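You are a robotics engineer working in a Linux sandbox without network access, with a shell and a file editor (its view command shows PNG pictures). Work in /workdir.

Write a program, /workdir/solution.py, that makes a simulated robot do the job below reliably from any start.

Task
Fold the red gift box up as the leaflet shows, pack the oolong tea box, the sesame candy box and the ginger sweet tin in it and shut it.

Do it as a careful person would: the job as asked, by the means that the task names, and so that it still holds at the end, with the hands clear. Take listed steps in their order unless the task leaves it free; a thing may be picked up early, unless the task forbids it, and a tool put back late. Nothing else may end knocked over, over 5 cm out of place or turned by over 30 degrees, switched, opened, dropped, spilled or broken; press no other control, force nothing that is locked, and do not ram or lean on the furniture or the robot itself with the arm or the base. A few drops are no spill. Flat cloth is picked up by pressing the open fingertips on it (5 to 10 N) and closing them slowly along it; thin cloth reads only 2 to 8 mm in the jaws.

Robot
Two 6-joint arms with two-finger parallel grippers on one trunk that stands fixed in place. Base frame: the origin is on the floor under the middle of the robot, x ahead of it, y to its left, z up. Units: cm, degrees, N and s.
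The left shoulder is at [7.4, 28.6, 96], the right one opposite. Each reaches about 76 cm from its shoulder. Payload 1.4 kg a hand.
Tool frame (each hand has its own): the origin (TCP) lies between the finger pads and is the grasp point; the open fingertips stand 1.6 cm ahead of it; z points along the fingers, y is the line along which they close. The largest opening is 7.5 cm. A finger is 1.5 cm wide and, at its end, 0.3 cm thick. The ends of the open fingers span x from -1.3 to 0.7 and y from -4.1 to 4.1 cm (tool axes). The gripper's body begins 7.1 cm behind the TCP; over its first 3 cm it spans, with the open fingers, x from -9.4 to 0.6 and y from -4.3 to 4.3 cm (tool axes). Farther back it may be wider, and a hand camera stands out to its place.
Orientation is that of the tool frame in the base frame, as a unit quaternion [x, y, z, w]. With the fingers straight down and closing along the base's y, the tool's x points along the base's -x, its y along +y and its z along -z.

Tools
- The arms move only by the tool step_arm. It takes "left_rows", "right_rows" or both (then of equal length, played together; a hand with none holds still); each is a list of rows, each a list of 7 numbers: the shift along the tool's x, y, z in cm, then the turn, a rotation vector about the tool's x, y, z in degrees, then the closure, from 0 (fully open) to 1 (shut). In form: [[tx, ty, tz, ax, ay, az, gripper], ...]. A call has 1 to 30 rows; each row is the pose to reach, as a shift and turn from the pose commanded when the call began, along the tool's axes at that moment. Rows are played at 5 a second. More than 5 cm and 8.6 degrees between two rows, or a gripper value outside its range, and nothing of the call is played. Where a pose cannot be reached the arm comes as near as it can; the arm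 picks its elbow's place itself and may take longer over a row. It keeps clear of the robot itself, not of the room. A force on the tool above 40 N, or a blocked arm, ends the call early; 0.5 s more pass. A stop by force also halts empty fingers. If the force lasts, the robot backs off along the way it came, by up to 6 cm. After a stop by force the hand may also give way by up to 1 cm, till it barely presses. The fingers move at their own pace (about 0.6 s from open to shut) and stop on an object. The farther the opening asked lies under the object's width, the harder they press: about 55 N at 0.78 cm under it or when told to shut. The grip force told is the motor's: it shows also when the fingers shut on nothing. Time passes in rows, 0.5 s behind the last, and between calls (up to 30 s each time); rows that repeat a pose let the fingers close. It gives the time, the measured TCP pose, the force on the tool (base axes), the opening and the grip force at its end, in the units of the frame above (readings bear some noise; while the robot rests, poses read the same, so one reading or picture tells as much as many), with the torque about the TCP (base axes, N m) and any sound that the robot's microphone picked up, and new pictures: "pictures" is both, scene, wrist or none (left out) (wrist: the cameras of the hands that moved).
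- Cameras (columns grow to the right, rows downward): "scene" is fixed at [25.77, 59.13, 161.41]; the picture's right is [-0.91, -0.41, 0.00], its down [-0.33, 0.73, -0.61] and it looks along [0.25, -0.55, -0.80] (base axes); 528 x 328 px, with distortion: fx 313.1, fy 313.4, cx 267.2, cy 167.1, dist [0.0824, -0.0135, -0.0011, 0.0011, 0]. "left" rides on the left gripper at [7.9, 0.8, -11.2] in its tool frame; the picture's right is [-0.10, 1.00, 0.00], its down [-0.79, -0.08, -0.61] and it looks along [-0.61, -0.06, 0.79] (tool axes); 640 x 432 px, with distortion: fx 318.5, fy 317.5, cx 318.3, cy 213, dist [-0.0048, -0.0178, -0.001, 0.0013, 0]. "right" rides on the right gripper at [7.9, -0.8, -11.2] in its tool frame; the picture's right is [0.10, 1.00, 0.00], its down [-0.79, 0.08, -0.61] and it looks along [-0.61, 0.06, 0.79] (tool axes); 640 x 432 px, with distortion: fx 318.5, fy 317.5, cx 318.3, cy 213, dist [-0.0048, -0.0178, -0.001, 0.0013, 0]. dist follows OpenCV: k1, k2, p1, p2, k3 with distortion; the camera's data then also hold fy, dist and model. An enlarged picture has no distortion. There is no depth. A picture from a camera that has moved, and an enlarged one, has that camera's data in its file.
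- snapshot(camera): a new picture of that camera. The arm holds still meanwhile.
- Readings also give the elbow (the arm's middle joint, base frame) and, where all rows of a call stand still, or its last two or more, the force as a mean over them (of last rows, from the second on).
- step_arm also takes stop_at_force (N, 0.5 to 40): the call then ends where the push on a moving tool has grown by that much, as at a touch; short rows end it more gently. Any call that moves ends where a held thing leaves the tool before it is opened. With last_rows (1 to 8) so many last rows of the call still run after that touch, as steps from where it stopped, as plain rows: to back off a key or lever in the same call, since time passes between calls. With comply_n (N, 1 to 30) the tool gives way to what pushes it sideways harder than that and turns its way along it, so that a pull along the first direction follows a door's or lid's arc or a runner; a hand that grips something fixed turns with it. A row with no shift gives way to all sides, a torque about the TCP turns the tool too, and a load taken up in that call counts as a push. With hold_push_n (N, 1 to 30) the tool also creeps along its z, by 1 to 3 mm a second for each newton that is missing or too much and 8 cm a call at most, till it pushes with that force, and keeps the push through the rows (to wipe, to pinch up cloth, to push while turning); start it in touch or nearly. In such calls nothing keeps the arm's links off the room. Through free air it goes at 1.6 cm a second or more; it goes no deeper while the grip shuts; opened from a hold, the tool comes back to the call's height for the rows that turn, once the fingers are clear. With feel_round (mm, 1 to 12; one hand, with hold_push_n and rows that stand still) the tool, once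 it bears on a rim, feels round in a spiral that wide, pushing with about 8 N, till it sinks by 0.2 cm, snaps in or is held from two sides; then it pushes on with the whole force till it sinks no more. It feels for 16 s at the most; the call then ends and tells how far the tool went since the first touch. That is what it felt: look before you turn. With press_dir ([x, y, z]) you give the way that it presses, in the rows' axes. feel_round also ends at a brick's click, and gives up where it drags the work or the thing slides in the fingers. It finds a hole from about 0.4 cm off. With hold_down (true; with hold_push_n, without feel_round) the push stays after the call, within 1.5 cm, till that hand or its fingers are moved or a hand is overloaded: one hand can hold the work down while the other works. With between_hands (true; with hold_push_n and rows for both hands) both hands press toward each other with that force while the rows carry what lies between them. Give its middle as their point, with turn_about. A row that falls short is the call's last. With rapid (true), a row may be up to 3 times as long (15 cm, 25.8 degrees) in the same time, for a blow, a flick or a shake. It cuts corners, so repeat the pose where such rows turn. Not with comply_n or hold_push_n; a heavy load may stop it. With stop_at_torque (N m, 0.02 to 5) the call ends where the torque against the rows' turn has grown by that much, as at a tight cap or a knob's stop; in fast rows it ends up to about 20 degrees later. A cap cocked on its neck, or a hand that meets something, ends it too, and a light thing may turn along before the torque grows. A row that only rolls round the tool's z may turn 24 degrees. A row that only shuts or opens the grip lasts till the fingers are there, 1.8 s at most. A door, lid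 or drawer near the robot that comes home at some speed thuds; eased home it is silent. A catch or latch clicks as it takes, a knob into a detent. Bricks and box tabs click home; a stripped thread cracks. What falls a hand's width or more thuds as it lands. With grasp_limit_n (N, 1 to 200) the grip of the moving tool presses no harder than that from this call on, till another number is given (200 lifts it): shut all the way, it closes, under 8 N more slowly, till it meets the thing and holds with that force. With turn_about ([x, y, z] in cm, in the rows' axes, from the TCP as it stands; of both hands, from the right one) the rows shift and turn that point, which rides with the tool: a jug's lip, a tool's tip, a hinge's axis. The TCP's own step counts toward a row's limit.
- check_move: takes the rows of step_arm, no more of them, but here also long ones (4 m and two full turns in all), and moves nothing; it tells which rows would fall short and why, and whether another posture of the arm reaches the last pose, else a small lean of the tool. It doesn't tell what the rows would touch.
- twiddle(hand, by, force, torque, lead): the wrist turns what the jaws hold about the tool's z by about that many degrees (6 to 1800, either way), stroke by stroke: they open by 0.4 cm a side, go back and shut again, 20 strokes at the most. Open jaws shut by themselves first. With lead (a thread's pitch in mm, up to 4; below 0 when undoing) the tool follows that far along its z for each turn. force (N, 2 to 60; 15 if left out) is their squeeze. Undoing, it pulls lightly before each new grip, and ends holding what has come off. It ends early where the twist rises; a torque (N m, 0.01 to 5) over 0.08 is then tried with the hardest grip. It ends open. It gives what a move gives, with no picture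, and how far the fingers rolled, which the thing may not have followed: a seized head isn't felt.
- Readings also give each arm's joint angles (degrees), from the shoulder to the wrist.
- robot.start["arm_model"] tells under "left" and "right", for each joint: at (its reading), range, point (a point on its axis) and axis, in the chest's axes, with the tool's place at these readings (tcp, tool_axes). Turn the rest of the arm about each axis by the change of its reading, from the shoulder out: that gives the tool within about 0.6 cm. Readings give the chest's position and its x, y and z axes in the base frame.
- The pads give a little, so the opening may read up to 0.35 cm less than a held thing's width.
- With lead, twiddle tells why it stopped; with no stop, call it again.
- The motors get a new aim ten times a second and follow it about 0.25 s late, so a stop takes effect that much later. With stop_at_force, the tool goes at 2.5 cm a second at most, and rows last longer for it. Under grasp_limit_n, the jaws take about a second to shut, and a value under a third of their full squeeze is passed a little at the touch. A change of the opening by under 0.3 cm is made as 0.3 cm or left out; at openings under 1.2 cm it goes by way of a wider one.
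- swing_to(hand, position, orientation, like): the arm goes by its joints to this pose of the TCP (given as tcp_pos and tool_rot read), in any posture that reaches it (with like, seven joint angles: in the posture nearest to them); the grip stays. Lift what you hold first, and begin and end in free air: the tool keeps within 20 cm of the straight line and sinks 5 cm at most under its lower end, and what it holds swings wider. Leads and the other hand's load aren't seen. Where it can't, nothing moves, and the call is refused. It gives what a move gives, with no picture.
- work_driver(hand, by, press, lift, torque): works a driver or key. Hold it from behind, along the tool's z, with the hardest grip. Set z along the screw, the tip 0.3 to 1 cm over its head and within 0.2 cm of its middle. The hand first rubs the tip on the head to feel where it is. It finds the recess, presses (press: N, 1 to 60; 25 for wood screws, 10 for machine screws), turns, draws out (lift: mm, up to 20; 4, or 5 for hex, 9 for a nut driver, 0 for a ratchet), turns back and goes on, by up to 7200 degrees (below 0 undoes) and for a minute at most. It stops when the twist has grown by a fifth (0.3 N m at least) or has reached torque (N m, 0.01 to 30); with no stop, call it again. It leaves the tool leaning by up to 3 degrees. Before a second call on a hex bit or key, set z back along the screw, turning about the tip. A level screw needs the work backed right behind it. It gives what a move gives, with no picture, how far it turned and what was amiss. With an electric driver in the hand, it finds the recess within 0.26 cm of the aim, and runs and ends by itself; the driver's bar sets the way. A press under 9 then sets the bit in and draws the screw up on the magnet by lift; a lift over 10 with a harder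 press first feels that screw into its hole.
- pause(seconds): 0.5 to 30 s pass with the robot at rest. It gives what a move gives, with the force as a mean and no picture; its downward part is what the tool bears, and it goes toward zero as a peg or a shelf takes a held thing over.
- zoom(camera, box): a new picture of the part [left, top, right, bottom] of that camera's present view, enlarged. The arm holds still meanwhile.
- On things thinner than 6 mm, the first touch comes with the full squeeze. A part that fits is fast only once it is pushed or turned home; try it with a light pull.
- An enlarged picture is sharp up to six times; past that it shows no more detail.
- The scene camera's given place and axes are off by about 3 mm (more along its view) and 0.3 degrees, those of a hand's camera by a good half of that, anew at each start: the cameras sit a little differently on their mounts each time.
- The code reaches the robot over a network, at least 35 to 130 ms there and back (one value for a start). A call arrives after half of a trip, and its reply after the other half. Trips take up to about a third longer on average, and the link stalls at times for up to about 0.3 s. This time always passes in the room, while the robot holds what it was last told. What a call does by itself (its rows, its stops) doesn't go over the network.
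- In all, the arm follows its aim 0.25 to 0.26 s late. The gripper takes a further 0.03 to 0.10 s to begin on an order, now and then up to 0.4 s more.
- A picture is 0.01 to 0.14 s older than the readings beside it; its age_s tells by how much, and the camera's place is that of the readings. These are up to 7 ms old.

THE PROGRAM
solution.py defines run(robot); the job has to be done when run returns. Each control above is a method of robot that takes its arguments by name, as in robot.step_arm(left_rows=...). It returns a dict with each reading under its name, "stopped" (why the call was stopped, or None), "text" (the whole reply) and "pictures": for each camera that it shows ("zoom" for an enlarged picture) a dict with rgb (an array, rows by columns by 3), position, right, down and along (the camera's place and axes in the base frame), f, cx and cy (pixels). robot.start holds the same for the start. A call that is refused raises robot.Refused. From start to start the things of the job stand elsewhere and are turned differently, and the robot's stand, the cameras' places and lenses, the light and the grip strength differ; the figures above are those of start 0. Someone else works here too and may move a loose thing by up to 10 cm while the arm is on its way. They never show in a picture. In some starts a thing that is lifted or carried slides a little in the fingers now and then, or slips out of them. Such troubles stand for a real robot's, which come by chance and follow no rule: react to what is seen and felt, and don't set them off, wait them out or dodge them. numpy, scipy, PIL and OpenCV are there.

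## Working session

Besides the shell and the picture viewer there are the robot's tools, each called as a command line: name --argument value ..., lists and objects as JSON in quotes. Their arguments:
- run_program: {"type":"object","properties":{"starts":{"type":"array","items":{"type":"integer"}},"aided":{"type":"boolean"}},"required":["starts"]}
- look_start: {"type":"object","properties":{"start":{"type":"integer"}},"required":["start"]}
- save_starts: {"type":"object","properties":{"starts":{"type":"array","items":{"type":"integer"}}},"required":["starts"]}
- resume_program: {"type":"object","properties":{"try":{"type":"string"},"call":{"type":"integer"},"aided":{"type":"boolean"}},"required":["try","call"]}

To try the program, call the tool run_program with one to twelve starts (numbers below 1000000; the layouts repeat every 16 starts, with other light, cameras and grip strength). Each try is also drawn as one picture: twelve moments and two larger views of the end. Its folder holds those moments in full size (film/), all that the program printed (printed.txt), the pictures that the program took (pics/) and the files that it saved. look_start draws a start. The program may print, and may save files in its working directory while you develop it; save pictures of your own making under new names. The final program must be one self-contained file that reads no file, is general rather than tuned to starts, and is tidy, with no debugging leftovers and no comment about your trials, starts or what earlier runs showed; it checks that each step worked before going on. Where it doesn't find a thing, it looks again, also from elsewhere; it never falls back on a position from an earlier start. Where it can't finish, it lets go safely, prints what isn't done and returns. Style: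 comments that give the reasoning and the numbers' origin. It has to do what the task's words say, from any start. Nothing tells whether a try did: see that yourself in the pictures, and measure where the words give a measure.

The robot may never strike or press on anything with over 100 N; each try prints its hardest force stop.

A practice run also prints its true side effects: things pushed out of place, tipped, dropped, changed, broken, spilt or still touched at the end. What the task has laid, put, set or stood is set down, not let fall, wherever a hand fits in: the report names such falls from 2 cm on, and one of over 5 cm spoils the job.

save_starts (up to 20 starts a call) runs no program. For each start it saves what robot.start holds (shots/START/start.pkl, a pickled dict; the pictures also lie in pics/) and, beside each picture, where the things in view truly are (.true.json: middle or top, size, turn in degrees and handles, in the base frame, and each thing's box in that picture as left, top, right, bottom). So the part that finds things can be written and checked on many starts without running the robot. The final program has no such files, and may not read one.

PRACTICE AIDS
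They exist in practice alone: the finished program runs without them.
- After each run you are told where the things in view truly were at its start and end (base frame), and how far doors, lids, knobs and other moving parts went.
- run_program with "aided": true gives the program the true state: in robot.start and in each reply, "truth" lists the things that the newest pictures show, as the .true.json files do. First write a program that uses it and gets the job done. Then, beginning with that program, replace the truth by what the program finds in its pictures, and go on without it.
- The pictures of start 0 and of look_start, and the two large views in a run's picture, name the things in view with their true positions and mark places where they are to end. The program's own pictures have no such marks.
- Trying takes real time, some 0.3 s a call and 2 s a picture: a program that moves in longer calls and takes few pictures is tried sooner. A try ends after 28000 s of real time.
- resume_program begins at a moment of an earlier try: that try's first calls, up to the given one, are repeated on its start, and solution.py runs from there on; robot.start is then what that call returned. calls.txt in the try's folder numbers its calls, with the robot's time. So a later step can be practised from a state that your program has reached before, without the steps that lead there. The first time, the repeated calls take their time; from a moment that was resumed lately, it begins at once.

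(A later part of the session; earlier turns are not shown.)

run_program --starts '[181,182,183,184,185,186,187,188,189,190,191,194]' --aided false

```text
start 181: the program ran to its end; ended at 1405 s after 913 calls; force stops 0; side effects: none; picture: runs/097_start181/film.png
truly, at the start (base frame, cm): red gift box middle [40.8, 11.5, 74.1], turned -77.0 degrees; oolong tea box middle [40.5, -36.4, 75.5], turned 5.0 degrees; red gift box inside top [41.2, 11.6, 74.3], turned -77.0 degrees; sesame candy box middle [39.8, -28.9, 75.3], turned 5.0 degrees; ginger sweet tin middle [39.1, -21.1, 75.3], turned 5.0 degrees; red gift box front wall middle [31.3, 9.3, 74.1], turned to 0.0 degrees (shut 90.0, open 0.0); red gift box right front ear middle [34.3, -3.2, 74.1], turned to -0.0 degrees (shut 90.0, open 0.0); red gift box right outer wall middle [43.9, -1.9, 74.1], turned to 0.0 degrees (shut 90.0, open 0.0); red gift box left front ear middle [28.5, 21.8, 74.1], turned to -0.0 degrees (shut 90.0, open 0.0); gift tray middle [39.8, -28.9, 74.7], turned 5.0 degrees; red gift box right wall top middle [44.7, -5.6, 74.1], turned to 0.0 degrees (shut 90.0, open 0.0); red gift box right inner wall middle [45.6, -9.1, 74.1], turned to 0.0 degrees (shut 90.0, open 0.0); red gift box left outer wall middle [37.7, 24.9, 74.1], turned to 0.0 degrees (shut 90.0, open 0.0); red gift box back wall middle [50.3, 13.7, 74.1], turned to -0.0 degrees (shut 90.0, open 0.0); red gift box right back ear middle [53.1, 1.1, 74.1], turned to 0.0 degrees (shut 90.0, open 0.0); red gift box left wall top middle [36.8, 28.5, 74.1], turned to 0.0 degrees (shut 90.0, open 0.0)
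truly, at the end (base frame, cm): red gift box middle [40.7, 11.0, 74.1], turned -91.0 degrees; gift tray middle [39.9, -29.0, 74.7], turned 5.0 degrees; red gift box left wall top middle [40.8, 21.0, 81.0], turned to 89.0 degrees (shut 90.0, open 0.0); red gift box left outer wall middle [40.8, 21.4, 77.6], turned to 89.6 degrees (shut 90.0, open 0.0); red gift box left lid wing middle [40.8, 20.2, 78.2], turned to 90.5 degrees (shut 90.0, open 0.0); red gift box lid middle [40.7, 11.0, 80.7], turned to 91.4 degrees (shut 90.0, open 0.0); red gift box front wall middle [34.2, 11.1, 77.5], turned to 89.4 degrees (shut 90.0, open 0.0); red gift box tuck flap middle [34.6, 11.1, 77.4], turned to 88.2 degrees (shut 90.0, open 0.0); red gift box right wall top middle [40.6, 1.0, 81.0], turned to 88.3 degrees (shut 90.0, open 0.0); red gift box back wall middle [47.0, 11.0, 77.6], turned to 90.7 degrees (shut 90.0, open 0.0); red gift box right outer wall middle [40.6, 0.7, 77.6], turned to 89.6 degrees (shut 90.0, open 0.0); red gift box right inner wall middle [40.6, 1.4, 77.6], turned to 91.1 degrees (shut 90.0, open 0.0); red gift box right lid wing middle [40.7, 1.9, 78.2], turned to 90.8 degrees (shut 90.0, open 0.0)
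truly, parts that move: red gift box front wall turns from 90 (shut) to 0 (open) degrees: 0 at the start, 0 to 142.7 on the way, 89.4 at the end; red gift box right front ear turns from 90 (shut) to 0 (open) degrees: -0 at the start, -17.3 to 153.9 on the way, 89.6 at the end; red gift box right outer wall turns from 90 (shut) to 0 (open) degrees: 0 at the start, 0 to 90.5 on the way, 89.6 at the end; red gift box left front ear turns from 90 (shut) to 0 (open) degrees: -0 at the start, -17.3 to 150.9 on the way, 89.6 at the end; red gift box right wall top turns from 90 (shut) to 0 (open) degrees: 0 at the start, -0.1 to 90.3 on the way, 88.3 at the end; red gift box right inner wall turns from 90 (shut) to 0 (open) degrees: 0 at the start, 0 to 137 on the way, 91.1 at the end; red gift box left outer wall turns from 90 (shut) to 0 (open) degrees: 0 at the start, 0 to 90.4 on the way, 89.6 at the end; red gift box back wall turns from 90 (shut) to 0 (open) degrees: -0 at the start, -0 to 151.7 on the way, 90.7 at the end
The box is folded, packed and shut.

start 182: the program ran to its end; ended at 1385 s after 901 calls; force stops 0; side effects: none; picture: runs/097_start182/film.png
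truly, at the start (base frame, cm): red gift box middle [37.0, 29.0, 74.1], turned -52.0 degrees; oolong tea box middle [58.6, -10.9, 75.5], turned 132.0 degrees; red gift box inside top [37.3, 29.2, 74.3], turned -52.0 degrees; sesame candy box middle [52.9, -16.0, 75.3], turned 132.0 degrees; ginger sweet tin middle [47.1, -21.2, 75.3], turned 132.0 degrees; red gift box right front ear middle [37.4, 12.9, 74.1], turned to -0.0 degrees (shut 90.0, open 0.0); red gift box front wall middle [29.3, 22.9, 74.1], turned to 0.0 degrees (shut 90.0, open 0.0); red gift box right outer wall middle [45.5, 18.2, 74.1], turned to 0.0 degrees (shut 90.0, open 0.0); red gift box right wall top middle [47.8, 15.3, 74.1], turned to 0.0 degrees (shut 90.0, open 0.0); red gift box right inner wall middle [50.1, 12.4, 74.1], turned to 0.0 degrees (shut 90.0, open 0.0); red gift box right back ear middle [52.5, 24.9, 74.1], turned to 0.0 degrees (shut 90.0, open 0.0); red gift box back wall middle [44.7, 35.1, 74.1], turned to -0.0 degrees (shut 90.0, open 0.0); red gift box left front ear middle [21.4, 33.1, 74.1], turned to -0.0 degrees (shut 90.0, open 0.0); red gift box left outer wall middle [28.4, 39.8, 74.1], turned to 0.0 degrees (shut 90.0, open 0.0); red gift box left wall top middle [26.1, 42.7, 74.1], turned to 0.0 degrees (shut 90.0, open 0.0); red gift box left back ear middle [36.6, 45.1, 74.1], turned to 0.0 degrees (shut 90.0, open 0.0)
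truly, at the end (base frame, cm): red gift box middle [49.4, 6.4, 74.1], turned -123.0 degrees; oolong tea box middle [52.9, 5.1, 75.4], turned -123.0 degrees; red gift box inside top [49.7, 6.2, 74.3], turned -123.0 degrees; sesame candy box middle [39.1, 15.8, 74.9], turned -128.0 degrees; ginger sweet tin middle [47.2, -21.3, 75.3], turned 131.0 degrees; red gift box right lid wing middle [50.0, -8.0, 87.0], turned to -1.3 degrees (shut 90.0, open 0.0); gift tray middle [53.1, -16.2, 74.7], turned 131.0 degrees; red gift box right wall top middle [43.9, -2.0, 81.0], turned to 88.6 degrees (shut 90.0, open 0.0); red gift box left front ear middle [52.0, 16.7, 77.4], turned to 89.6 degrees (shut 90.0, open 0.0); red gift box right back ear middle [46.9, -3.9, 77.4], turned to 89.6 degrees (shut 90.0, open 0.0); red gift box right outer wall middle [43.7, -2.2, 77.6], turned to 89.6 degrees (shut 90.0, open 0.0); red gift box right inner wall middle [44.1, -1.6, 77.6], turned to 90.8 degrees (shut 90.0, open 0.0); red gift box front wall middle [44.1, 9.9, 77.5], turned to 91.1 degrees (shut 90.0, open 0.0); red gift box left wall top middle [54.9, 14.8, 81.0], turned to 89.7 degrees (shut 90.0, open 0.0); red gift box right front ear middle [41.0, -0.1, 77.4], turned to 89.6 degrees (shut 90.0, open 0.0); red gift box left outer wall middle [55.1, 15.1, 77.6], turned to 89.6 degrees (shut 90.0, open 0.0)
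truly, parts that move: red gift box right front ear turns from 90 (shut) to 0 (open) degrees: -0 at the start, -24.5 to 153 on the way, 89.6 at the end; red gift box front wall turns from 90 (shut) to 0 (open) degrees: 0 at the start, 0 to 145.3 on the way, 91.1 at the end; red gift box right outer wall turns from 90 (shut) to 0 (open) degrees: 0 at the start, 0 to 90.5 on the way, 89.6 at the end; red gift box right wall top turns from 90 (shut) to 0 (open) degrees: 0 at the start, -0.3 to 90.2 on the way, 88.6 at the end; red gift box right inner wall turns from 90 (shut) to 0 (open) degrees: 0 at the start, 0 to 139.8 on the way, 90.8 at the end; red gift box right back ear turns from 90 (shut) to 0 (open) degrees: 0 at the start, -55.7 to 153.8 on the way, 89.6 at the end; red gift box back wall turns from 90 (shut) to 0 (open) degrees: -0 at the start, -0 to 155.3 on the way, 90 at the end; red gift box left front ear turns from 90 (shut) to 0 (open) degrees: -0 at the start, -24.5 to 148.1 on the way, 89.6 at the end
Giving up: the sesame candy box cannot be brought into the box. Not done: pack the sesame candy box; pack the ginger sweet tin; set the things clear of the lid's wings; fold the lid's left wing; fold the lid's right wing; shut the lid.

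start 183: the program ran to its end; ended at 1648 s after 1044 calls; force stops 0; side effects: none; picture: runs/097_start183/film.png
truly, at the start (base frame, cm): red gift box middle [42.9, 9.0, 74.1], turned -133.0 degrees; oolong tea box middle [44.4, -20.3, 75.5], turned 133.0 degrees; red gift box inside top [43.1, 8.8, 74.3], turned -133.0 degrees; sesame candy box middle [38.8, -25.5, 75.3], turned 133.0 degrees; ginger sweet tin middle [33.2, -30.9, 75.3], turned 133.0 degrees; red gift box right front ear middle [27.0, 6.2, 74.1], turned to -0.0 degrees (shut 90.0, open 0.0); red gift box front wall middle [35.7, 15.7, 74.1], turned to 0.0 degrees (shut 90.0, open 0.0); red gift box right outer wall middle [33.5, -1.0, 74.1], turned to 0.0 degrees (shut 90.0, open 0.0); red gift box right wall top middle [30.9, -3.8, 74.1], turned to 0.0 degrees (shut 90.0, open 0.0); gift tray middle [38.8, -25.5, 74.7], turned 133.0 degrees; red gift box right inner wall middle [28.4, -6.4, 74.1], turned to 0.0 degrees (shut 90.0, open 0.0); red gift box right back ear middle [41.1, -7.0, 74.1], turned to 0.0 degrees (shut 90.0, open 0.0); red gift box back wall middle [50.0, 2.3, 74.1], turned to -0.0 degrees (shut 90.0, open 0.0); red gift box left front ear middle [44.6, 25.0, 74.1], turned to -0.0 degrees (shut 90.0, open 0.0); red gift box left outer wall middle [52.2, 19.1, 74.1], turned to 0.0 degrees (shut 90.0, open 0.0); red gift box right lid wing middle [49.1, -12.9, 74.1], turned to 0.0 degrees (shut 90.0, open 0.0)
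truly, at the end (base frame, cm): red gift box middle [40.0, 11.1, 74.1], turned -90.0 degrees; red gift box left wall top middle [40.0, 21.1, 81.0], turned to 81.6 degrees (shut 90.0, open 0.0); gift tray middle [38.9, -25.4, 74.7], turned 133.0 degrees; red gift box left outer wall middle [40.0, 21.4, 77.6], turned to 89.7 degrees (shut 90.0, open 0.0); red gift box left inner wall middle [40.0, 20.7, 77.7], turned to 97.7 degrees (shut 90.0, open 0.0); red gift box left lid wing middle [40.1, 20.3, 78.2], turned to 90.0 degrees (shut 90.0, open 0.0); red gift box lid middle [40.0, 11.1, 80.7], turned to 91.5 degrees (shut 90.0, open 0.0); red gift box front wall middle [33.5, 11.1, 77.5], turned to 89.4 degrees (shut 90.0, open 0.0); red gift box tuck flap middle [33.8, 11.1, 77.4], turned to 88.1 degrees (shut 90.0, open 0.0); red gift box back wall middle [46.3, 11.1, 77.6], turned to 90.6 degrees (shut 90.0, open 0.0); red gift box right wall top middle [39.9, 1.1, 81.0], turned to 89.8 degrees (shut 90.0, open 0.0); red gift box right front ear middle [36.4, 1.1, 77.5], turned to 89.6 degrees (shut 90.0, open 0.0); red gift box right outer wall middle [39.9, 0.7, 77.6], turned to 89.6 degrees (shut 90.0, open 0.0); red gift box right inner wall middle [39.9, 1.4, 77.6], turned to 89.6 degrees (shut 90.0, open 0.0); red gift box right lid wing middle [40.0, 1.9, 78.2], turned to 91.0 degrees (shut 90.0, open 0.0)
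truly, parts that move: red gift box right front ear turns from 90 (shut) to 0 (open) degrees: -0 at the start, -22.7 to 153.9 on the way, 89.6 at the end; red gift box front wall turns from 90 (shut) to 0 (open) degrees: 0 at the start, 0 to 144.6 on the way, 89.4 at the end; red gift box right outer wall turns from 90 (shut) to 0 (open) degrees: 0 at the start, -4.7 to 90.4 on the way, 89.6 at the end; red gift box right wall top turns from 90 (shut) to 0 (open) degrees: 0 at the start, -0.1 to 99 on the way, 89.8 at the end; red gift box right inner wall turns from 90 (shut) to 0 (open) degrees: 0 at the start, 0 to 106.7 on the way, 89.6 at the end; red gift box right back ear turns from 90 (shut) to 0 (open) degrees: 0 at the start, -72.7 to 154.9 on the way, 89.6 at the end; red gift box back wall turns from 90 (shut) to 0 (open) degrees: -0 at the start, -0 to 160.6 on the way, 90.6 at the end; red gift box left front ear turns from 90 (shut) to 0 (open) degrees: -0 at the start, -22.7 to 147 on the way, 89.6 at the end
The box is folded, packed and shut.

start 184: the program ran to its end; ended at 1437 s after 903 calls; force stops 0; side effects: none; picture: runs/097_start184/film.png
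truly, at the start (base frame, cm): red gift box middle [33.4, 21.9, 74.1], turned -66.0 degrees; oolong tea box middle [46.5, -15.9, 75.5], turned 104.0 degrees; red gift box inside top [33.8, 22.1, 74.3], turned -66.0 degrees; sesame candy box middle [39.2, -17.7, 75.3], turned 104.0 degrees; ginger sweet tin middle [31.6, -19.6, 75.3], turned 104.0 degrees; gift tray middle [39.2, -17.7, 74.7], turned 104.0 degrees; red gift box front wall middle [24.4, 18.0, 74.1], turned to 0.0 degrees (shut 90.0, open 0.0); red gift box right front ear middle [29.7, 6.2, 74.1], turned to -0.0 degrees (shut 90.0, open 0.0); red gift box right inner wall middle [41.9, 2.5, 74.1], turned to 0.0 degrees (shut 90.0, open 0.0); red gift box right outer wall middle [38.9, 9.3, 74.1], turned to 0.0 degrees (shut 90.0, open 0.0); red gift box right wall top middle [40.4, 5.9, 74.1], turned to 0.0 degrees (shut 90.0, open 0.0); red gift box back wall middle [42.4, 25.9, 74.1], turned to -0.0 degrees (shut 90.0, open 0.0); red gift box right back ear middle [47.4, 14.0, 74.1], turned to 0.0 degrees (shut 90.0, open 0.0); red gift box left front ear middle [19.4, 29.8, 74.1], turned to -0.0 degrees (shut 90.0, open 0.0); red gift box left outer wall middle [27.8, 34.5, 74.1], turned to 0.0 degrees (shut 90.0, open 0.0); red gift box left wall top middle [26.3, 37.9, 74.1], turned to 0.0 degrees (shut 90.0, open 0.0)
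truly, at the end (base frame, cm): red gift box middle [40.5, 11.4, 74.1], turned -89.0 degrees; red gift box left wall top middle [40.3, 21.4, 81.0], turned to 84.0 degrees (shut 90.0, open 0.0); red gift box left front ear middle [36.7, 21.4, 77.5], turned to 89.6 degrees (shut 90.0, open 0.0); red gift box left outer wall middle [40.3, 21.8, 77.6], turned to 89.6 degrees (shut 90.0, open 0.0); gift tray middle [39.4, -17.6, 74.7], turned 104.0 degrees; red gift box left inner wall middle [40.3, 21.1, 77.7], turned to 95.4 degrees (shut 90.0, open 0.0); red gift box left lid wing middle [40.4, 20.6, 78.2], turned to 91.2 degrees (shut 90.0, open 0.0); red gift box lid middle [40.6, 11.4, 80.7], turned to 91.5 degrees (shut 90.0, open 0.0); red gift box front wall middle [34.0, 11.3, 77.5], turned to 89.4 degrees (shut 90.0, open 0.0); red gift box tuck flap middle [34.4, 11.3, 77.4], turned to 88.1 degrees (shut 90.0, open 0.0); red gift box back wall middle [46.8, 11.5, 77.6], turned to 90.6 degrees (shut 90.0, open 0.0); red gift box right wall top middle [40.7, 1.4, 81.0], turned to 89.2 degrees (shut 90.0, open 0.0); red gift box right front ear middle [37.1, 1.3, 77.5], turned to 89.6 degrees (shut 90.0, open 0.0); red gift box right outer wall middle [40.7, 1.1, 77.6], turned to 89.6 degrees (shut 90.0, open 0.0); red gift box right inner wall middle [40.7, 1.8, 77.6], turned to 90.2 degrees (shut 90.0, open 0.0); red gift box right lid wing middle [40.7, 2.3, 78.2], turned to 91.3 degrees (shut 90.0, open 0.0)
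truly, parts that move: red gift box front wall turns from 90 (shut) to 0 (open) degrees: 0 at the start, -0.1 to 143.2 on the way, 89.4 at the end; red gift box right front ear turns from 90 (shut) to 0 (open) degrees: -0 at the start, -18.8 to 156.4 on the way, 89.6 at the end; red gift box right inner wall turns from 90 (shut) to 0 (open) degrees: 0 at the start, 0 to 110.2 on the way, 90.2 at the end; red gift box right outer wall turns from 90 (shut) to 0 (open) degrees: 0 at the start, 0 to 90.5 on the way, 89.6 at the end; red gift box right wall top turns from 90 (shut) to 0 (open) degrees: 0 at the start, -0.1 to 91.2 on the way, 89.2 at the end; red gift box back wall turns from 90 (shut) to 0 (open) degrees: -0 at the start, -0 to 159.4 on the way, 90.6 at the end; red gift box right back ear turns from 90 (shut) to 0 (open) degrees: 0 at the start, -67.9 to 157.1 on the way, 89.6 at the end; red gift box left front ear turns from 90 (shut) to 0 (open) degrees: -0 at the start, -18.8 to 148.4 on the way, 89.6 at the end
The box is folded, packed and shut.

start 185: the program ran to its end; ended at 1437 s after 918 calls; force stops 0; side effects: none; picture: runs/097_start185/film.png
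truly, at the start (base frame, cm): red gift box middle [43.3, 26.1, 74.1], turned -74.0 degrees; oolong tea box middle [45.5, -22.7, 75.5], turned 48.0 degrees; red gift box inside top [43.7, 26.2, 74.3], turned -74.0 degrees; sesame candy box middle [39.8, -17.7, 75.3], turned 48.0 degrees; ginger sweet tin middle [34.0, -12.5, 75.3], turned 48.0 degrees; red gift box front wall middle [33.9, 23.5, 74.1], turned to 0.0 degrees (shut 90.0, open 0.0); red gift box right front ear middle [37.5, 11.1, 74.1], turned to -0.0 degrees (shut 90.0, open 0.0); red gift box right outer wall middle [47.0, 12.9, 74.1], turned to 0.0 degrees (shut 90.0, open 0.0); red gift box left front ear middle [30.5, 35.9, 74.1], turned to -0.0 degrees (shut 90.0, open 0.0); red gift box right wall top middle [48.0, 9.3, 74.1], turned to 0.0 degrees (shut 90.0, open 0.0); red gift box right inner wall middle [49.0, 5.7, 74.1], turned to 0.0 degrees (shut 90.0, open 0.0); red gift box left outer wall middle [39.6, 39.3, 74.1], turned to 0.0 degrees (shut 90.0, open 0.0); gift tray middle [39.8, -17.7, 74.7], turned 48.0 degrees; red gift box back wall middle [52.7, 28.7, 74.1], turned to -0.0 degrees (shut 90.0, open 0.0); red gift box right back ear middle [56.1, 16.3, 74.1], turned to 0.0 degrees (shut 90.0, open 0.0); red gift box left wall top middle [38.6, 42.9, 74.1], turned to 0.0 degrees (shut 90.0, open 0.0)
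truly, at the end (base frame, cm): red gift box middle [39.0, 11.5, 74.1], turned -91.0 degrees; red gift box left wall top middle [39.3, 21.5, 81.0], turned to 79.9 degrees (shut 90.0, open 0.0); gift tray middle [39.9, -17.7, 74.7], turned 48.0 degrees; red gift box left outer wall middle [39.3, 21.8, 77.6], turned to 89.7 degrees (shut 90.0, open 0.0); red gift box left lid wing middle [39.3, 20.7, 78.2], turned to 89.9 degrees (shut 90.0, open 0.0); red gift box left inner wall middle [39.3, 21.1, 77.7], turned to 99.4 degrees (shut 90.0, open 0.0); red gift box lid middle [39.0, 11.5, 80.7], turned to 91.1 degrees (shut 90.0, open 0.0); red gift box front wall middle [32.6, 11.7, 77.5], turned to 89.3 degrees (shut 90.0, open 0.0); red gift box tuck flap middle [32.9, 11.7, 77.4], turned to 88.6 degrees (shut 90.0, open 0.0); red gift box right wall top middle [38.8, 1.5, 81.0], turned to 89.9 degrees (shut 90.0, open 0.0); red gift box back wall middle [45.4, 11.3, 77.6], turned to 91.0 degrees (shut 90.0, open 0.0); red gift box right outer wall middle [38.7, 1.1, 77.6], turned to 89.6 degrees (shut 90.0, open 0.0); red gift box right inner wall middle [38.8, 1.9, 77.6], turned to 89.5 degrees (shut 90.0, open 0.0); red gift box right lid wing middle [38.8, 2.3, 78.2], turned to 90.3 degrees (shut 90.0, open 0.0)
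truly, parts that move: red gift box front wall turns from 90 (shut) to 0 (open) degrees: 0 at the start, -0.1 to 143.8 on the way, 89.3 at the end; red gift box right front ear turns from 90 (shut) to 0 (open) degrees: -0 at the start, -20.6 to 158.2 on the way, 89.6 at the end; red gift box right outer wall turns from 90 (shut) to 0 (open) degrees: 0 at the start, -3.9 to 90.5 on the way, 89.6 at the end; red gift box left front ear turns from 90 (shut) to 0 (open) degrees: -0 at the start, -20.6 to 147.2 on the way, 89.6 at the end; red gift box right wall top turns from 90 (shut) to 0 (open) degrees: 0 at the start, 0 to 99 on the way, 89.9 at the end; red gift box right inner wall turns from 90 (shut) to 0 (open) degrees: 0 at the start, 0 to 107.4 on the way, 89.5 at the end; red gift box left outer wall turns from 90 (shut) to 0 (open) degrees: 0 at the start, 0 to 90.5 on the way, 89.7 at the end; red gift box back wall turns from 90 (shut) to 0 (open) degrees: -0 at the start, -0 to 160.6 on the way, 91 at the end
The box is folded, packed and shut.

start 186: the program ran to its end; ended at 1493 s after 913 calls; force stops 0; side effects: none; picture: runs/097_start186/film.png
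truly, at the start (base frame, cm): red gift box middle [39.4, 20.8, 74.1], turned -57.0 degrees; oolong tea box middle [33.8, -34.1, 75.5], turned 5.0 degrees; red gift box inside top [39.7, 21.0, 74.3], turned -57.0 degrees; sesame candy box middle [33.1, -26.5, 75.3], turned 5.0 degrees; ginger sweet tin middle [32.5, -18.8, 75.3], turned 5.0 degrees; red gift box front wall middle [31.2, 15.5, 74.1], turned to 0.0 degrees (shut 90.0, open 0.0); gift tray middle [33.1, -26.5, 74.7], turned 5.0 degrees; red gift box right front ear middle [38.3, 4.7, 74.1], turned to -0.0 degrees (shut 90.0, open 0.0); red gift box right outer wall middle [46.8, 9.3, 74.1], turned to 0.0 degrees (shut 90.0, open 0.0); red gift box left front ear middle [24.2, 26.3, 74.1], turned to -0.0 degrees (shut 90.0, open 0.0); red gift box right wall top middle [48.9, 6.1, 74.1], turned to 0.0 degrees (shut 90.0, open 0.0); red gift box right inner wall middle [50.9, 3.1, 74.1], turned to 0.0 degrees (shut 90.0, open 0.0); red gift box left outer wall middle [31.9, 32.3, 74.1], turned to 0.0 degrees (shut 90.0, open 0.0); red gift box back wall middle [47.6, 26.1, 74.1], turned to -0.0 degrees (shut 90.0, open 0.0); red gift box right back ear middle [54.5, 15.3, 74.1], turned to 0.0 degrees (shut 90.0, open 0.0); red gift box left wall top middle [29.8, 35.5, 74.1], turned to 0.0 degrees (shut 90.0, open 0.0)
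truly, at the end (base frame, cm): red gift box middle [39.9, 11.7, 74.1], turned -91.0 degrees; gift tray middle [33.2, -26.6, 74.7], turned 5.0 degrees; red gift box left wall top middle [40.1, 21.7, 81.0], turned to 89.4 degrees (shut 90.0, open 0.0); red gift box left outer wall middle [40.1, 22.0, 77.6], turned to 89.6 degrees (shut 90.0, open 0.0); red gift box left lid wing middle [40.2, 20.8, 78.2], turned to 91.8 degrees (shut 90.0, open 0.0); red gift box lid middle [40.0, 11.7, 80.7], turned to 91.5 degrees (shut 90.0, open 0.0); red gift box front wall middle [33.5, 11.8, 77.5], turned to 89.4 degrees (shut 90.0, open 0.0); red gift box tuck flap middle [33.8, 11.8, 77.4], turned to 88.1 degrees (shut 90.0, open 0.0); red gift box back wall middle [46.3, 11.6, 77.6], turned to 90.6 degrees (shut 90.0, open 0.0); red gift box right wall top middle [39.7, 1.7, 81.0], turned to 83.2 degrees (shut 90.0, open 0.0); red gift box right front ear middle [36.2, 1.7, 77.5], turned to 89.6 degrees (shut 90.0, open 0.0); red gift box right outer wall middle [39.7, 1.3, 77.6], turned to 89.6 degrees (shut 90.0, open 0.0); red gift box right inner wall middle [39.7, 2.0, 77.7], turned to 96.2 degrees (shut 90.0, open 0.0); red gift box right lid wing middle [39.8, 2.6, 78.2], turned to 92.6 degrees (shut 90.0, open 0.0)
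truly, parts that move: red gift box front wall turns from 90 (shut) to 0 (open) degrees: 0 at the start, 0 to 143.8 on the way, 89.4 at the end; red gift box right front ear turns from 90 (shut) to 0 (open) degrees: -0 at the start, -20.4 to 151.9 on the way, 89.6 at the end; red gift box right outer wall turns from 90 (shut) to 0 (open) degrees: 0 at the start, -1.7 to 90.5 on the way, 89.6 at the end; red gift box left front ear turns from 90 (shut) to 0 (open) degrees: -0 at the start, -20.4 to 146.5 on the way, 89.6 at the end; red gift box right wall top turns from 90 (shut) to 0 (open) degrees: 0 at the start, -0.1 to 85.1 on the way, 83.2 at the end; red gift box right inner wall turns from 90 (shut) to 0 (open) degrees: 0 at the start, 0 to 131.9 on the way, 96.2 at the end; red gift box left outer wall turns from 90 (shut) to 0 (open) degrees: 0 at the start, 0 to 90.4 on the way, 89.6 at the end; red gift box back wall turns from 90 (shut) to 0 (open) degrees: -0 at the start, -0 to 160.8 on the way, 90.6 at the end
The box is folded, packed and shut.

start 187: the program ran to its end; ended at 459 s after 285 calls; force stops 1, the hardest at 40 N; side effects: none; picture: runs/097_start187/film.png
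truly, at the start (base frame, cm): red gift box middle [44.5, 5.3, 74.1], turned -53.0 degrees; oolong tea box middle [63.7, -29.4, 75.5], turned 87.0 degrees; red gift box inside top [44.8, 5.5, 74.3], turned -53.0 degrees; sesame candy box middle [56.1, -29.0, 75.3], turned 87.0 degrees; ginger sweet tin middle [48.3, -28.6, 75.3], turned 87.0 degrees; red gift box left front ear middle [29.0, 9.9, 74.1], turned to -0.0 degrees (shut 90.0, open 0.0); red gift box front wall middle [36.6, -0.5, 74.1], turned to 0.0 degrees (shut 90.0, open 0.0); red gift box left outer wall middle [36.3, 16.3, 74.1], turned to 0.0 degrees (shut 90.0, open 0.0); red gift box left wall top middle [34.1, 19.3, 74.1], turned to 0.0 degrees (shut 90.0, open 0.0); red gift box right front ear middle [44.4, -10.8, 74.1], turned to -0.0 degrees (shut 90.0, open 0.0); red gift box left inner wall middle [31.9, 22.3, 74.1], turned to 0.0 degrees (shut 90.0, open 0.0); gift tray middle [56.1, -29.0, 74.7], turned 87.0 degrees; red gift box left back ear middle [44.6, 21.4, 74.1], turned to 0.0 degrees (shut 90.0, open 0.0); red gift box back wall middle [52.4, 11.1, 74.1], turned to -0.0 degrees (shut 90.0, open 0.0); red gift box right outer wall middle [52.7, -5.8, 74.1], turned to 0.0 degrees (shut 90.0, open 0.0); red gift box right wall top middle [54.9, -8.8, 74.1], turned to 0.0 degrees (shut 90.0, open 0.0)
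truly, at the end (base frame, cm): red gift box middle [44.2, 7.6, 74.2], turned 6.0 degrees; oolong tea box middle [63.7, -29.4, 75.5], turned 87.0 degrees; sesame candy box middle [56.1, -29.0, 75.3], turned 87.0 degrees; ginger sweet tin middle [48.3, -28.6, 75.3], turned 87.0 degrees; red gift box tuck flap middle [41.9, 29.1, 89.5], turned to 2.2 degrees (shut 90.0, open 0.0); red gift box left lid wing middle [30.8, 22.6, 81.9], turned to 0.1 degrees (shut 90.0, open 0.0); red gift box lid middle [42.5, 23.8, 81.9], turned to 31.6 degrees (shut 90.0, open 0.0); red gift box right lid wing middle [54.2, 25.1, 82.0], turned to 1.0 degrees (shut 90.0, open 0.0); red gift box left back ear middle [30.4, 15.6, 75.4], turned to -0.5 degrees (shut 90.0, open 0.0); red gift box back wall middle [43.2, 17.1, 75.5], turned to 22.8 degrees (shut 90.0, open 0.0); gift tray middle [56.1, -29.0, 74.7], turned 87.0 degrees; red gift box left front ear middle [32.3, -1.3, 77.2], turned to -8.7 degrees (shut 90.0, open 0.0); red gift box right back ear middle [56.0, 18.4, 75.4], turned to -0.0 degrees (shut 90.0, open 0.0); red gift box front wall middle [45.0, 0.4, 77.4], turned to 76.0 degrees (shut 90.0, open 0.0); red gift box left outer wall middle [30.6, 6.1, 74.2], turned to 0.3 degrees (shut 90.0, open 0.0); red gift box left wall top middle [26.8, 5.7, 74.2], turned to -0.0 degrees (shut 90.0, open 0.0)
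truly, parts that move: red gift box left front ear turns from 90 (shut) to 0 (open) degrees: -0 at the start, -22.6 to 0.9 on the way, -8.7 at the end; red gift box front wall turns from 90 (shut) to 0 (open) degrees: 0 at the start, 0 to 144.6 on the way, 76 at the end; red gift box left outer wall turns from 90 (shut) to 0 (open) degrees: 0 at the start, 0 to 2.6 on the way, 0.3 at the end; red gift box left wall top turns from 90 (shut) to 0 (open) degrees: 0 at the start, 0 to 0 on the way, -0 at the end; red gift box right front ear turns from 90 (shut) to 0 (open) degrees: -0 at the start, -22.6 to 0.2 on the way, -9.8 at the end; red gift box left inner wall turns from 90 (shut) to 0 (open) degrees: 0 at the start, 0 to 0 on the way, -0 at the end; red gift box left back ear turns from 90 (shut) to 0 (open) degrees: 0 at the start, -0.5 to 0.2 on the way, -0.5 at the end; red gift box back wall turns from 90 (shut) to 0 (open) degrees: -0 at the start, -0 to 55.6 on the way, 22.8 at the end
Giving up: the lid cannot be lifted. Not done: raise the back wall; fold the ears in on the right; lock the side wall on the right; fold the ears in on the left; lock the side wall on the left; fold the lid's tuck flap; set the box ready for packing; pack the oolong tea box; pack the sesame candy box; pack the ginger sweet tin; set the things clear of the lid's wings; fold the lid's left wing; fold the lid's right wing; shut the lid.

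start 188: the program ran to its end; ended at 1417 s after 894 calls; force stops 3, the hardest at 51 N; side effects: gift box right dust is still touched; picture: runs/097_start188/film.png
truly, at the start (base frame, cm): red gift box middle [44.1, 18.1, 74.1], turned -87.0 degrees; oolong tea box middle [64.2, -31.4, 75.5], turned 14.0 degrees; red gift box inside top [44.5, 18.2, 74.3], turned -87.0 degrees; sesame candy box middle [62.3, -24.0, 75.3], turned 14.0 degrees; ginger sweet tin middle [60.5, -16.4, 75.3], turned 14.0 degrees; red gift box front wall middle [34.4, 17.5, 74.1], turned to 0.0 degrees (shut 90.0, open 0.0); red gift box right front ear middle [35.3, 4.7, 74.1], turned to -0.0 degrees (shut 90.0, open 0.0); red gift box left front ear middle [33.7, 30.4, 74.1], turned to -0.0 degrees (shut 90.0, open 0.0); red gift box right outer wall middle [45.0, 4.4, 74.1], turned to 0.0 degrees (shut 90.0, open 0.0); red gift box left outer wall middle [43.3, 31.9, 74.1], turned to 0.0 degrees (shut 90.0, open 0.0); red gift box back wall middle [53.9, 18.7, 74.1], turned to -0.0 degrees (shut 90.0, open 0.0); red gift box right wall top middle [45.2, 0.7, 74.1], turned to 0.0 degrees (shut 90.0, open 0.0); red gift box left wall top middle [43.1, 35.6, 74.1], turned to 0.0 degrees (shut 90.0, open 0.0); red gift box right back ear middle [54.6, 5.9, 74.1], turned to 0.0 degrees (shut 90.0, open 0.0); red gift box right inner wall middle [45.4, -3.0, 74.1], turned to 0.0 degrees (shut 90.0, open 0.0); red gift box left back ear middle [53.0, 31.6, 74.1], turned to 0.0 degrees (shut 90.0, open 0.0)
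truly, at the end (base frame, cm): red gift box middle [30.6, -20.3, 73.8], turned 115.0 degrees; oolong tea box middle [28.7, -22.6, 74.6], turned -70.0 degrees; red gift box inside top [30.2, -20.5, 73.9], turned 115.0 degrees; sesame candy box middle [34.4, -20.3, 75.8], turned -65.0 degrees; ginger sweet tin middle [60.5, -16.4, 75.3], turned 14.0 degrees; red gift box left lid wing middle [27.4, -33.4, 86.5], turned to -0.1 degrees (shut 90.0, open 0.0); red gift box tuck flap middle [23.4, -21.4, 93.5], turned to 50.4 degrees (shut 90.0, open 0.0); red gift box left wall top middle [33.1, -29.4, 81.5], turned to 88.7 degrees (shut 90.0, open 0.0); red gift box lid middle [22.5, -22.8, 85.2], turned to 5.2 degrees (shut 90.0, open 0.0); red gift box left outer wall middle [34.1, -29.7, 78.2], turned to 89.6 degrees (shut 90.0, open 0.0); red gift box left inner wall middle [33.8, -29.0, 78.2], turned to 90.7 degrees (shut 90.0, open 0.0); red gift box front wall middle [35.4, -17.6, 78.5], turned to 90.5 degrees (shut 90.0, open 0.0); red gift box back wall middle [24.2, -23.1, 75.7], turned to 90.8 degrees (shut 90.0, open 0.0); red gift box right lid wing middle [17.7, -12.1, 84.1], turned to 2.5 degrees (shut 90.0, open 0.0); red gift box right wall top middle [24.8, -11.3, 79.4], turned to 88.6 degrees (shut 90.0, open 0.0); red gift box right inner wall middle [25.7, -11.6, 76.2], turned to 90.8 degrees (shut 90.0, open 0.0)
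truly, parts that move: red gift box front wall turns from 90 (shut) to 0 (open) degrees: 0 at the start, 0 to 144.6 on the way, 90.5 at the end; red gift box right front ear turns from 90 (shut) to 0 (open) degrees: -0 at the start, -22.7 to 155.2 on the way, 89.6 at the end; red gift box left front ear turns from 90 (shut) to 0 (open) degrees: -0 at the start, -22.7 to 148.9 on the way, 89.6 at the end; red gift box right outer wall turns from 90 (shut) to 0 (open) degrees: 0 at the start, 0 to 90.5 on the way, 89.6 at the end; red gift box left outer wall turns from 90 (shut) to 0 (open) degrees: 0 at the start, 0 to 90.4 on the way, 89.6 at the end; red gift box back wall turns from 90 (shut) to 0 (open) degrees: -0 at the start, -0 to 159.7 on the way, 90.8 at the end; red gift box right wall top turns from 90 (shut) to 0 (open) degrees: 0 at the start, -0.2 to 90.8 on the way, 88.6 at the end; red gift box left wall top turns from 90 (shut) to 0 (open) degrees: 0 at the start, 0 to 99.1 on the way, 88.7 at the end
Giving up: the sesame candy box cannot be brought into the box. Not done: pack the sesame candy box; pack the ginger sweet tin; set the things clear of the lid's wings; fold the lid's left wing; fold the lid's right wing; shut the lid.

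start 189: the program ran to its end; ended at 1564 s after 1055 calls; force stops 0; side effects: none; picture: runs/097_start189/film.png
truly, at the start (base frame, cm): red gift box middle [48.8, 13.0, 74.1], turned -32.0 degrees; oolong tea box middle [35.1, -15.4, 75.5], turned -95.0 degrees; red gift box inside top [49.0, 13.3, 74.3], turned -32.0 degrees; sesame candy box middle [42.7, -16.0, 75.3], turned -95.0 degrees; ginger sweet tin middle [50.5, -16.6, 75.3], turned -95.0 degrees; gift tray middle [42.7, -16.0, 74.7], turned -95.0 degrees; red gift box left front ear middle [32.8, 11.6, 74.1], turned to -0.0 degrees (shut 90.0, open 0.0); red gift box left wall top middle [34.0, 22.2, 74.1], turned to 0.0 degrees (shut 90.0, open 0.0); red gift box left outer wall middle [37.1, 20.2, 74.1], turned to 0.0 degrees (shut 90.0, open 0.0); red gift box left inner wall middle [30.8, 24.1, 74.1], turned to 0.0 degrees (shut 90.0, open 0.0); red gift box front wall middle [43.7, 4.7, 74.1], turned to 0.0 degrees (shut 90.0, open 0.0); red gift box left back ear middle [43.0, 28.0, 74.1], turned to 0.0 degrees (shut 90.0, open 0.0); red gift box right front ear middle [54.6, -2.0, 74.1], turned to -0.0 degrees (shut 90.0, open 0.0); red gift box back wall middle [54.0, 21.3, 74.1], turned to -0.0 degrees (shut 90.0, open 0.0); red gift box left lid wing middle [49.1, 35.8, 74.1], turned to 0.0 degrees (shut 90.0, open 0.0); red gift box right outer wall middle [60.5, 5.7, 74.1], turned to 0.0 degrees (shut 90.0, open 0.0)
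truly, at the end (base frame, cm): red gift box middle [42.2, 10.6, 74.1], turned -91.0 degrees; red gift box left wall top middle [42.4, 20.6, 81.0], turned to 86.9 degrees (shut 90.0, open 0.0); red gift box left outer wall middle [42.4, 21.0, 77.6], turned to 89.6 degrees (shut 90.0, open 0.0); red gift box left lid wing middle [42.5, 19.7, 78.2], turned to 91.3 degrees (shut 90.0, open 0.0); gift tray middle [42.6, -16.0, 74.7], turned -95.0 degrees; red gift box lid middle [42.3, 10.6, 80.7], turned to 91.4 degrees (shut 90.0, open 0.0); red gift box front wall middle [35.8, 10.7, 77.5], turned to 89.4 degrees (shut 90.0, open 0.0); red gift box tuck flap middle [36.1, 10.7, 77.4], turned to 88.2 degrees (shut 90.0, open 0.0); red gift box right wall top middle [42.0, 0.6, 81.0], turned to 89.3 degrees (shut 90.0, open 0.0); red gift box back wall middle [48.6, 10.5, 77.6], turned to 90.7 degrees (shut 90.0, open 0.0); red gift box right outer wall middle [42.0, 0.3, 77.6], turned to 89.6 degrees (shut 90.0, open 0.0); red gift box right inner wall middle [42.0, 1.0, 77.6], turned to 90.1 degrees (shut 90.0, open 0.0); red gift box right lid wing middle [42.1, 1.4, 78.2], turned to 89.9 degrees (shut 90.0, open 0.0)
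truly, parts that move: red gift box left front ear turns from 90 (shut) to 0 (open) degrees: -0 at the start, -22.8 to 147.3 on the way, 89.6 at the end; red gift box left wall top turns from 90 (shut) to 0 (open) degrees: 0 at the start, 0 to 98.9 on the way, 86.9 at the end; red gift box left outer wall turns from 90 (shut) to 0 (open) degrees: 0 at the start, 0 to 90.4 on the way, 89.6 at the end; red gift box left inner wall turns from 90 (shut) to 0 (open) degrees: 0 at the start, 0 to 110.6 on the way, 92.5 at the end; red gift box front wall turns from 90 (shut) to 0 (open) degrees: 0 at the start, -0.1 to 144.7 on the way, 89.4 at the end; red gift box left back ear turns from 90 (shut) to 0 (open) degrees: 0 at the start, -63.5 to 155 on the way, 89.6 at the end; red gift box right front ear turns from 90 (shut) to 0 (open) degrees: -0 at the start, -22.8 to 162.3 on the way, 89.6 at the end; red gift box back wall turns from 90 (shut) to 0 (open) degrees: -0 at the start, -0 to 157.9 on the way, 90.7 at the end
The box is folded, packed and shut.

start 190: the program ran to its end; ended at 1681 s after 1077 calls; force stops 0; side effects: none; picture: runs/097_start190/film.png
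truly, at the start (base frame, cm): red gift box middle [35.1, 17.5, 74.1], turned -98.0 degrees; oolong tea box middle [26.9, -28.1, 75.5], turned -78.0 degrees; red gift box inside top [35.5, 17.5, 74.3], turned -98.0 degrees; sesame candy box middle [34.4, -26.6, 75.3], turned -78.0 degrees; ginger sweet tin middle [42.0, -25.0, 75.3], turned -78.0 degrees; red gift box right front ear middle [23.8, 6.1, 74.1], turned to -0.0 degrees (shut 90.0, open 0.0); red gift box right outer wall middle [33.2, 3.9, 74.1], turned to 0.0 degrees (shut 90.0, open 0.0); red gift box right wall top middle [32.7, 0.2, 74.1], turned to 0.0 degrees (shut 90.0, open 0.0); red gift box front wall middle [25.4, 18.9, 74.1], turned to 0.0 degrees (shut 90.0, open 0.0); red gift box right inner wall middle [32.2, -3.4, 74.1], turned to 0.0 degrees (shut 90.0, open 0.0); red gift box right back ear middle [42.9, 3.5, 74.1], turned to 0.0 degrees (shut 90.0, open 0.0); gift tray middle [34.4, -26.6, 74.7], turned -78.0 degrees; red gift box back wall middle [44.8, 16.2, 74.1], turned to -0.0 degrees (shut 90.0, open 0.0); red gift box left front ear middle [27.3, 31.6, 74.1], turned to -0.0 degrees (shut 90.0, open 0.0); red gift box left outer wall middle [37.0, 31.2, 74.1], turned to 0.0 degrees (shut 90.0, open 0.0); red gift box right lid wing middle [52.9, 3.2, 74.1], turned to 0.0 degrees (shut 90.0, open 0.0)
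truly, at the end (base frame, cm): red gift box middle [40.6, 10.8, 74.1], turned -90.0 degrees; gift tray middle [34.3, -26.6, 74.7], turned -78.0 degrees; red gift box left wall top middle [40.6, 20.8, 81.0], turned to 84.0 degrees (shut 90.0, open 0.0); red gift box left front ear middle [37.0, 20.8, 77.5], turned to 89.6 degrees (shut 90.0, open 0.0); red gift box left outer wall middle [40.6, 21.1, 77.6], turned to 89.6 degrees (shut 90.0, open 0.0); red gift box left lid wing middle [40.7, 20.0, 78.2], turned to 90.3 degrees (shut 90.0, open 0.0); red gift box left inner wall middle [40.6, 20.4, 77.7], turned to 95.4 degrees (shut 90.0, open 0.0); red gift box lid middle [40.7, 10.8, 80.7], turned to 91.5 degrees (shut 90.0, open 0.0); red gift box front wall middle [34.2, 10.7, 77.5], turned to 89.4 degrees (shut 90.0, open 0.0); red gift box tuck flap middle [34.5, 10.8, 77.4], turned to 88.1 degrees (shut 90.0, open 0.0); red gift box right wall top middle [40.6, 0.8, 81.0], turned to 86.6 degrees (shut 90.0, open 0.0); red gift box back wall middle [47.0, 10.8, 77.6], turned to 90.7 degrees (shut 90.0, open 0.0); red gift box right front ear middle [37.1, 0.7, 77.5], turned to 89.6 degrees (shut 90.0, open 0.0); red gift box right outer wall middle [40.6, 0.4, 77.6], turned to 89.6 degrees (shut 90.0, open 0.0); red gift box right inner wall middle [40.6, 1.1, 77.6], turned to 92.8 degrees (shut 90.0, open 0.0); red gift box right lid wing middle [40.7, 1.7, 78.2], turned to 93.1 degrees (shut 90.0, open 0.0)
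truly, parts that move: red gift box right front ear turns from 90 (shut) to 0 (open) degrees: -0 at the start, -14.5 to 170.5 on the way, 89.6 at the end; red gift box right outer wall turns from 90 (shut) to 0 (open) degrees: 0 at the start, 0 to 90.7 on the way, 89.6 at the end; red gift box right wall top turns from 90 (shut) to 0 (open) degrees: 0 at the start, -1.7 to 98 on the way, 86.6 at the end; red gift box front wall turns from 90 (shut) to 0 (open) degrees: 0 at the start, -0.1 to 141.9 on the way, 89.4 at the end; red gift box right inner wall turns from 90 (shut) to 0 (open) degrees: 0 at the start, 0 to 110.7 on the way, 92.8 at the end; red gift box right back ear turns from 90 (shut) to 0 (open) degrees: 0 at the start, -54.3 to 154.5 on the way, 89.6 at the end; red gift box back wall turns from 90 (shut) to 0 (open) degrees: -0 at the start, -0 to 154.8 on the way, 90.7 at the end; red gift box left front ear turns from 90 (shut) to 0 (open) degrees: -0 at the start, -14.5 to 148.8 on the way, 89.6 at the end
The box is folded, packed and shut.

start 191: the program ran to its end; ended at 1321 s after 823 calls; force stops 0; side effects: none; picture: runs/097_start191/film.png
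truly, at the start (base frame, cm): red gift box middle [48.7, 10.7, 74.1], turned 4.0 degrees; oolong tea box middle [50.7, -26.3, 75.5], turned 30.0 degrees; red gift box inside top [48.7, 11.1, 74.3], turned 4.0 degrees; sesame candy box middle [46.9, -19.7, 75.3], turned 30.0 degrees; ginger sweet tin middle [43.0, -12.9, 75.3], turned 30.0 degrees; red gift box left wall top middle [31.3, 9.5, 74.1], turned to 0.0 degrees (shut 90.0, open 0.0); red gift box left outer wall middle [35.0, 9.7, 74.1], turned to 0.0 degrees (shut 90.0, open 0.0); red gift box left inner wall middle [27.6, 9.2, 74.1], turned to 0.0 degrees (shut 90.0, open 0.0); red gift box left back ear middle [35.2, 19.4, 74.1], turned to 0.0 degrees (shut 90.0, open 0.0); red gift box left front ear middle [36.6, 0.1, 74.1], turned to -0.0 degrees (shut 90.0, open 0.0); red gift box left lid wing middle [35.6, 29.3, 74.1], turned to 0.0 degrees (shut 90.0, open 0.0); red gift box back wall middle [48.0, 20.5, 74.1], turned to -0.0 degrees (shut 90.0, open 0.0); red gift box front wall middle [49.4, 1.0, 74.1], turned to 0.0 degrees (shut 90.0, open 0.0); red gift box lid middle [47.3, 30.1, 74.1], turned to 0.0 degrees (shut 90.0, open 0.0); red gift box right outer wall middle [62.4, 11.7, 74.1], turned to 0.0 degrees (shut 90.0, open 0.0); red gift box right back ear middle [60.9, 21.3, 74.1], turned to 0.0 degrees (shut 90.0, open 0.0)
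truly, at the end (base frame, cm): red gift box middle [40.8, 11.2, 74.1], turned -90.0 degrees; red gift box left wall top middle [40.8, 21.2, 81.0], turned to 79.2 degrees (shut 90.0, open 0.0); red gift box left outer wall middle [40.8, 21.5, 77.6], turned to 89.7 degrees (shut 90.0, open 0.0); red gift box left inner wall middle [40.8, 20.8, 77.7], turned to 100.1 degrees (shut 90.0, open 0.0); gift tray middle [46.8, -19.8, 74.7], turned 31.0 degrees; red gift box lid middle [40.8, 11.2, 80.7], turned to 91.2 degrees (shut 90.0, open 0.0); red gift box front wall middle [34.3, 11.2, 77.5], turned to 89.4 degrees (shut 90.0, open 0.0); red gift box tuck flap middle [34.6, 11.2, 77.4], turned to 88.4 degrees (shut 90.0, open 0.0); red gift box right wall top middle [40.7, 1.2, 81.0], turned to 83.6 degrees (shut 90.0, open 0.0); red gift box back wall middle [47.1, 11.2, 77.6], turned to 90.9 degrees (shut 90.0, open 0.0); red gift box right outer wall middle [40.7, 0.8, 77.6], turned to 89.6 degrees (shut 90.0, open 0.0); red gift box right inner wall middle [40.7, 1.5, 77.7], turned to 95.7 degrees (shut 90.0, open 0.0); red gift box right lid wing middle [40.8, 2.0, 78.2], turned to 91.4 degrees (shut 90.0, open 0.0)
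truly, parts that move: red gift box left wall top turns from 90 (shut) to 0 (open) degrees: 0 at the start, 0 to 81 on the way, 79.2 at the end; red gift box left outer wall turns from 90 (shut) to 0 (open) degrees: 0 at the start, 0 to 90.5 on the way, 89.7 at the end; red gift box left inner wall turns from 90 (shut) to 0 (open) degrees: 0 at the start, 0 to 132.4 on the way, 100.1 at the end; red gift box left back ear turns from 90 (shut) to 0 (open) degrees: 0 at the start, -71.3 to 155.1 on the way, 89.6 at the end; red gift box left front ear turns from 90 (shut) to 0 (open) degrees: -0 at the start, -12.5 to 148.1 on the way, 89.6 at the end; red gift box left lid wing turns from 90 (shut) to 0 (open) degrees: 0 at the start, 0 to 160.5 on the way, 95.2 at the end; red gift box back wall turns from 90 (shut) to 0 (open) degrees: -0 at the start, -0 to 160.2 on the way, 90.9 at the end; red gift box front wall turns from 90 (shut) to 0 (open) degrees: 0 at the start, 0 to 141 on the way, 89.4 at the end
The box is folded, packed and shut.

start 194: the program ran to its end; ended at 1408 s after 849 calls; force stops 0; side effects: none; picture: runs/097_start194/film.png
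truly, at the start (base frame, cm): red gift box middle [37.0, 13.0, 74.1], turned -45.0 degrees; oolong tea box middle [40.7, -19.0, 75.5], turned -164.0 degrees; red gift box inside top [37.3, 13.3, 74.3], turned -45.0 degrees; sesame candy box middle [42.8, -26.3, 75.3], turned -164.0 degrees; ginger sweet tin middle [44.9, -33.8, 75.3], turned -164.0 degrees; red gift box front wall middle [30.1, 6.2, 74.1], turned to 0.0 degrees (shut 90.0, open 0.0); red gift box right front ear middle [39.2, -2.9, 74.1], turned to -0.0 degrees (shut 90.0, open 0.0); red gift box left front ear middle [21.1, 15.4, 74.1], turned to -0.0 degrees (shut 90.0, open 0.0); red gift box right outer wall middle [46.7, 3.3, 74.1], turned to 0.0 degrees (shut 90.0, open 0.0); red gift box left outer wall middle [27.4, 22.8, 74.1], turned to 0.0 degrees (shut 90.0, open 0.0); red gift box back wall middle [44.0, 19.9, 74.1], turned to -0.0 degrees (shut 90.0, open 0.0); gift tray middle [42.8, -26.3, 74.7], turned -164.0 degrees; red gift box right wall top middle [49.3, 0.6, 74.1], turned to 0.0 degrees (shut 90.0, open 0.0); red gift box left wall top middle [24.7, 25.5, 74.1], turned to 0.0 degrees (shut 90.0, open 0.0); red gift box right back ear middle [52.9, 10.7, 74.1], turned to 0.0 degrees (shut 90.0, open 0.0); red gift box left back ear middle [34.8, 29.0, 74.1], turned to 0.0 degrees (shut 90.0, open 0.0)
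truly, at the end (base frame, cm): red gift box middle [40.6, 10.8, 74.1], turned -90.0 degrees; gift tray middle [42.8, -26.2, 74.7], turned -164.0 degrees; red gift box left wall top middle [40.6, 20.9, 81.0], turned to 83.6 degrees (shut 90.0, open 0.0); red gift box left front ear middle [37.0, 20.8, 77.5], turned to 89.6 degrees (shut 90.0, open 0.0); red gift box left outer wall middle [40.6, 21.2, 77.6], turned to 89.6 degrees (shut 90.0, open 0.0); red gift box left inner wall middle [40.6, 20.5, 77.7], turned to 95.7 degrees (shut 90.0, open 0.0); red gift box left lid wing middle [40.7, 20.0, 78.2], turned to 90.9 degrees (shut 90.0, open 0.0); red gift box lid middle [40.7, 10.8, 80.7], turned to 91.5 degrees (shut 90.0, open 0.0); red gift box front wall middle [34.1, 10.8, 77.5], turned to 89.4 degrees (shut 90.0, open 0.0); red gift box tuck flap middle [34.5, 10.8, 77.4], turned to 88.1 degrees (shut 90.0, open 0.0); red gift box right wall top middle [40.6, 0.8, 81.0], turned to 84.0 degrees (shut 90.0, open 0.0); red gift box back wall middle [46.9, 10.8, 77.6], turned to 90.6 degrees (shut 90.0, open 0.0); red gift box right outer wall middle [40.6, 0.5, 77.6], turned to 89.6 degrees (shut 90.0, open 0.0); red gift box right inner wall middle [40.6, 1.2, 77.7], turned to 95.3 degrees (shut 90.0, open 0.0); red gift box right lid wing middle [40.7, 1.7, 78.2], turned to 91.7 degrees (shut 90.0, open 0.0)
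truly, parts that move: red gift box front wall turns from 90 (shut) to 0 (open) degrees: 0 at the start, 0 to 143.9 on the way, 89.4 at the end; red gift box right front ear turns from 90 (shut) to 0 (open) degrees: -0 at the start, -20.7 to 155.8 on the way, 89.6 at the end; red gift box left front ear turns from 90 (shut) to 0 (open) degrees: -0 at the start, -20.7 to 147.6 on the way, 89.6 at the end; red gift box right outer wall turns from 90 (shut) to 0 (open) degrees: 0 at the start, 0 to 90.5 on the way, 89.6 at the end; red gift box left outer wall turns from 90 (shut) to 0 (open) degrees: 0 at the start, -0.1 to 90.4 on the way, 89.6 at the end; red gift box back wall turns from 90 (shut) to 0 (open) degrees: -0 at the start, -0 to 157.2 on the way, 90.6 at the end; red gift box right wall top turns from 90 (shut) to 0 (open) degrees: 0 at the start, 0 to 85.9 on the way, 84 at the end; red gift box left wall top turns from 90 (shut) to 0 (open) degrees: 0 at the start, 0 to 98.8 on the way, 83.6 at the end
The box is folded, packed and shut.
```

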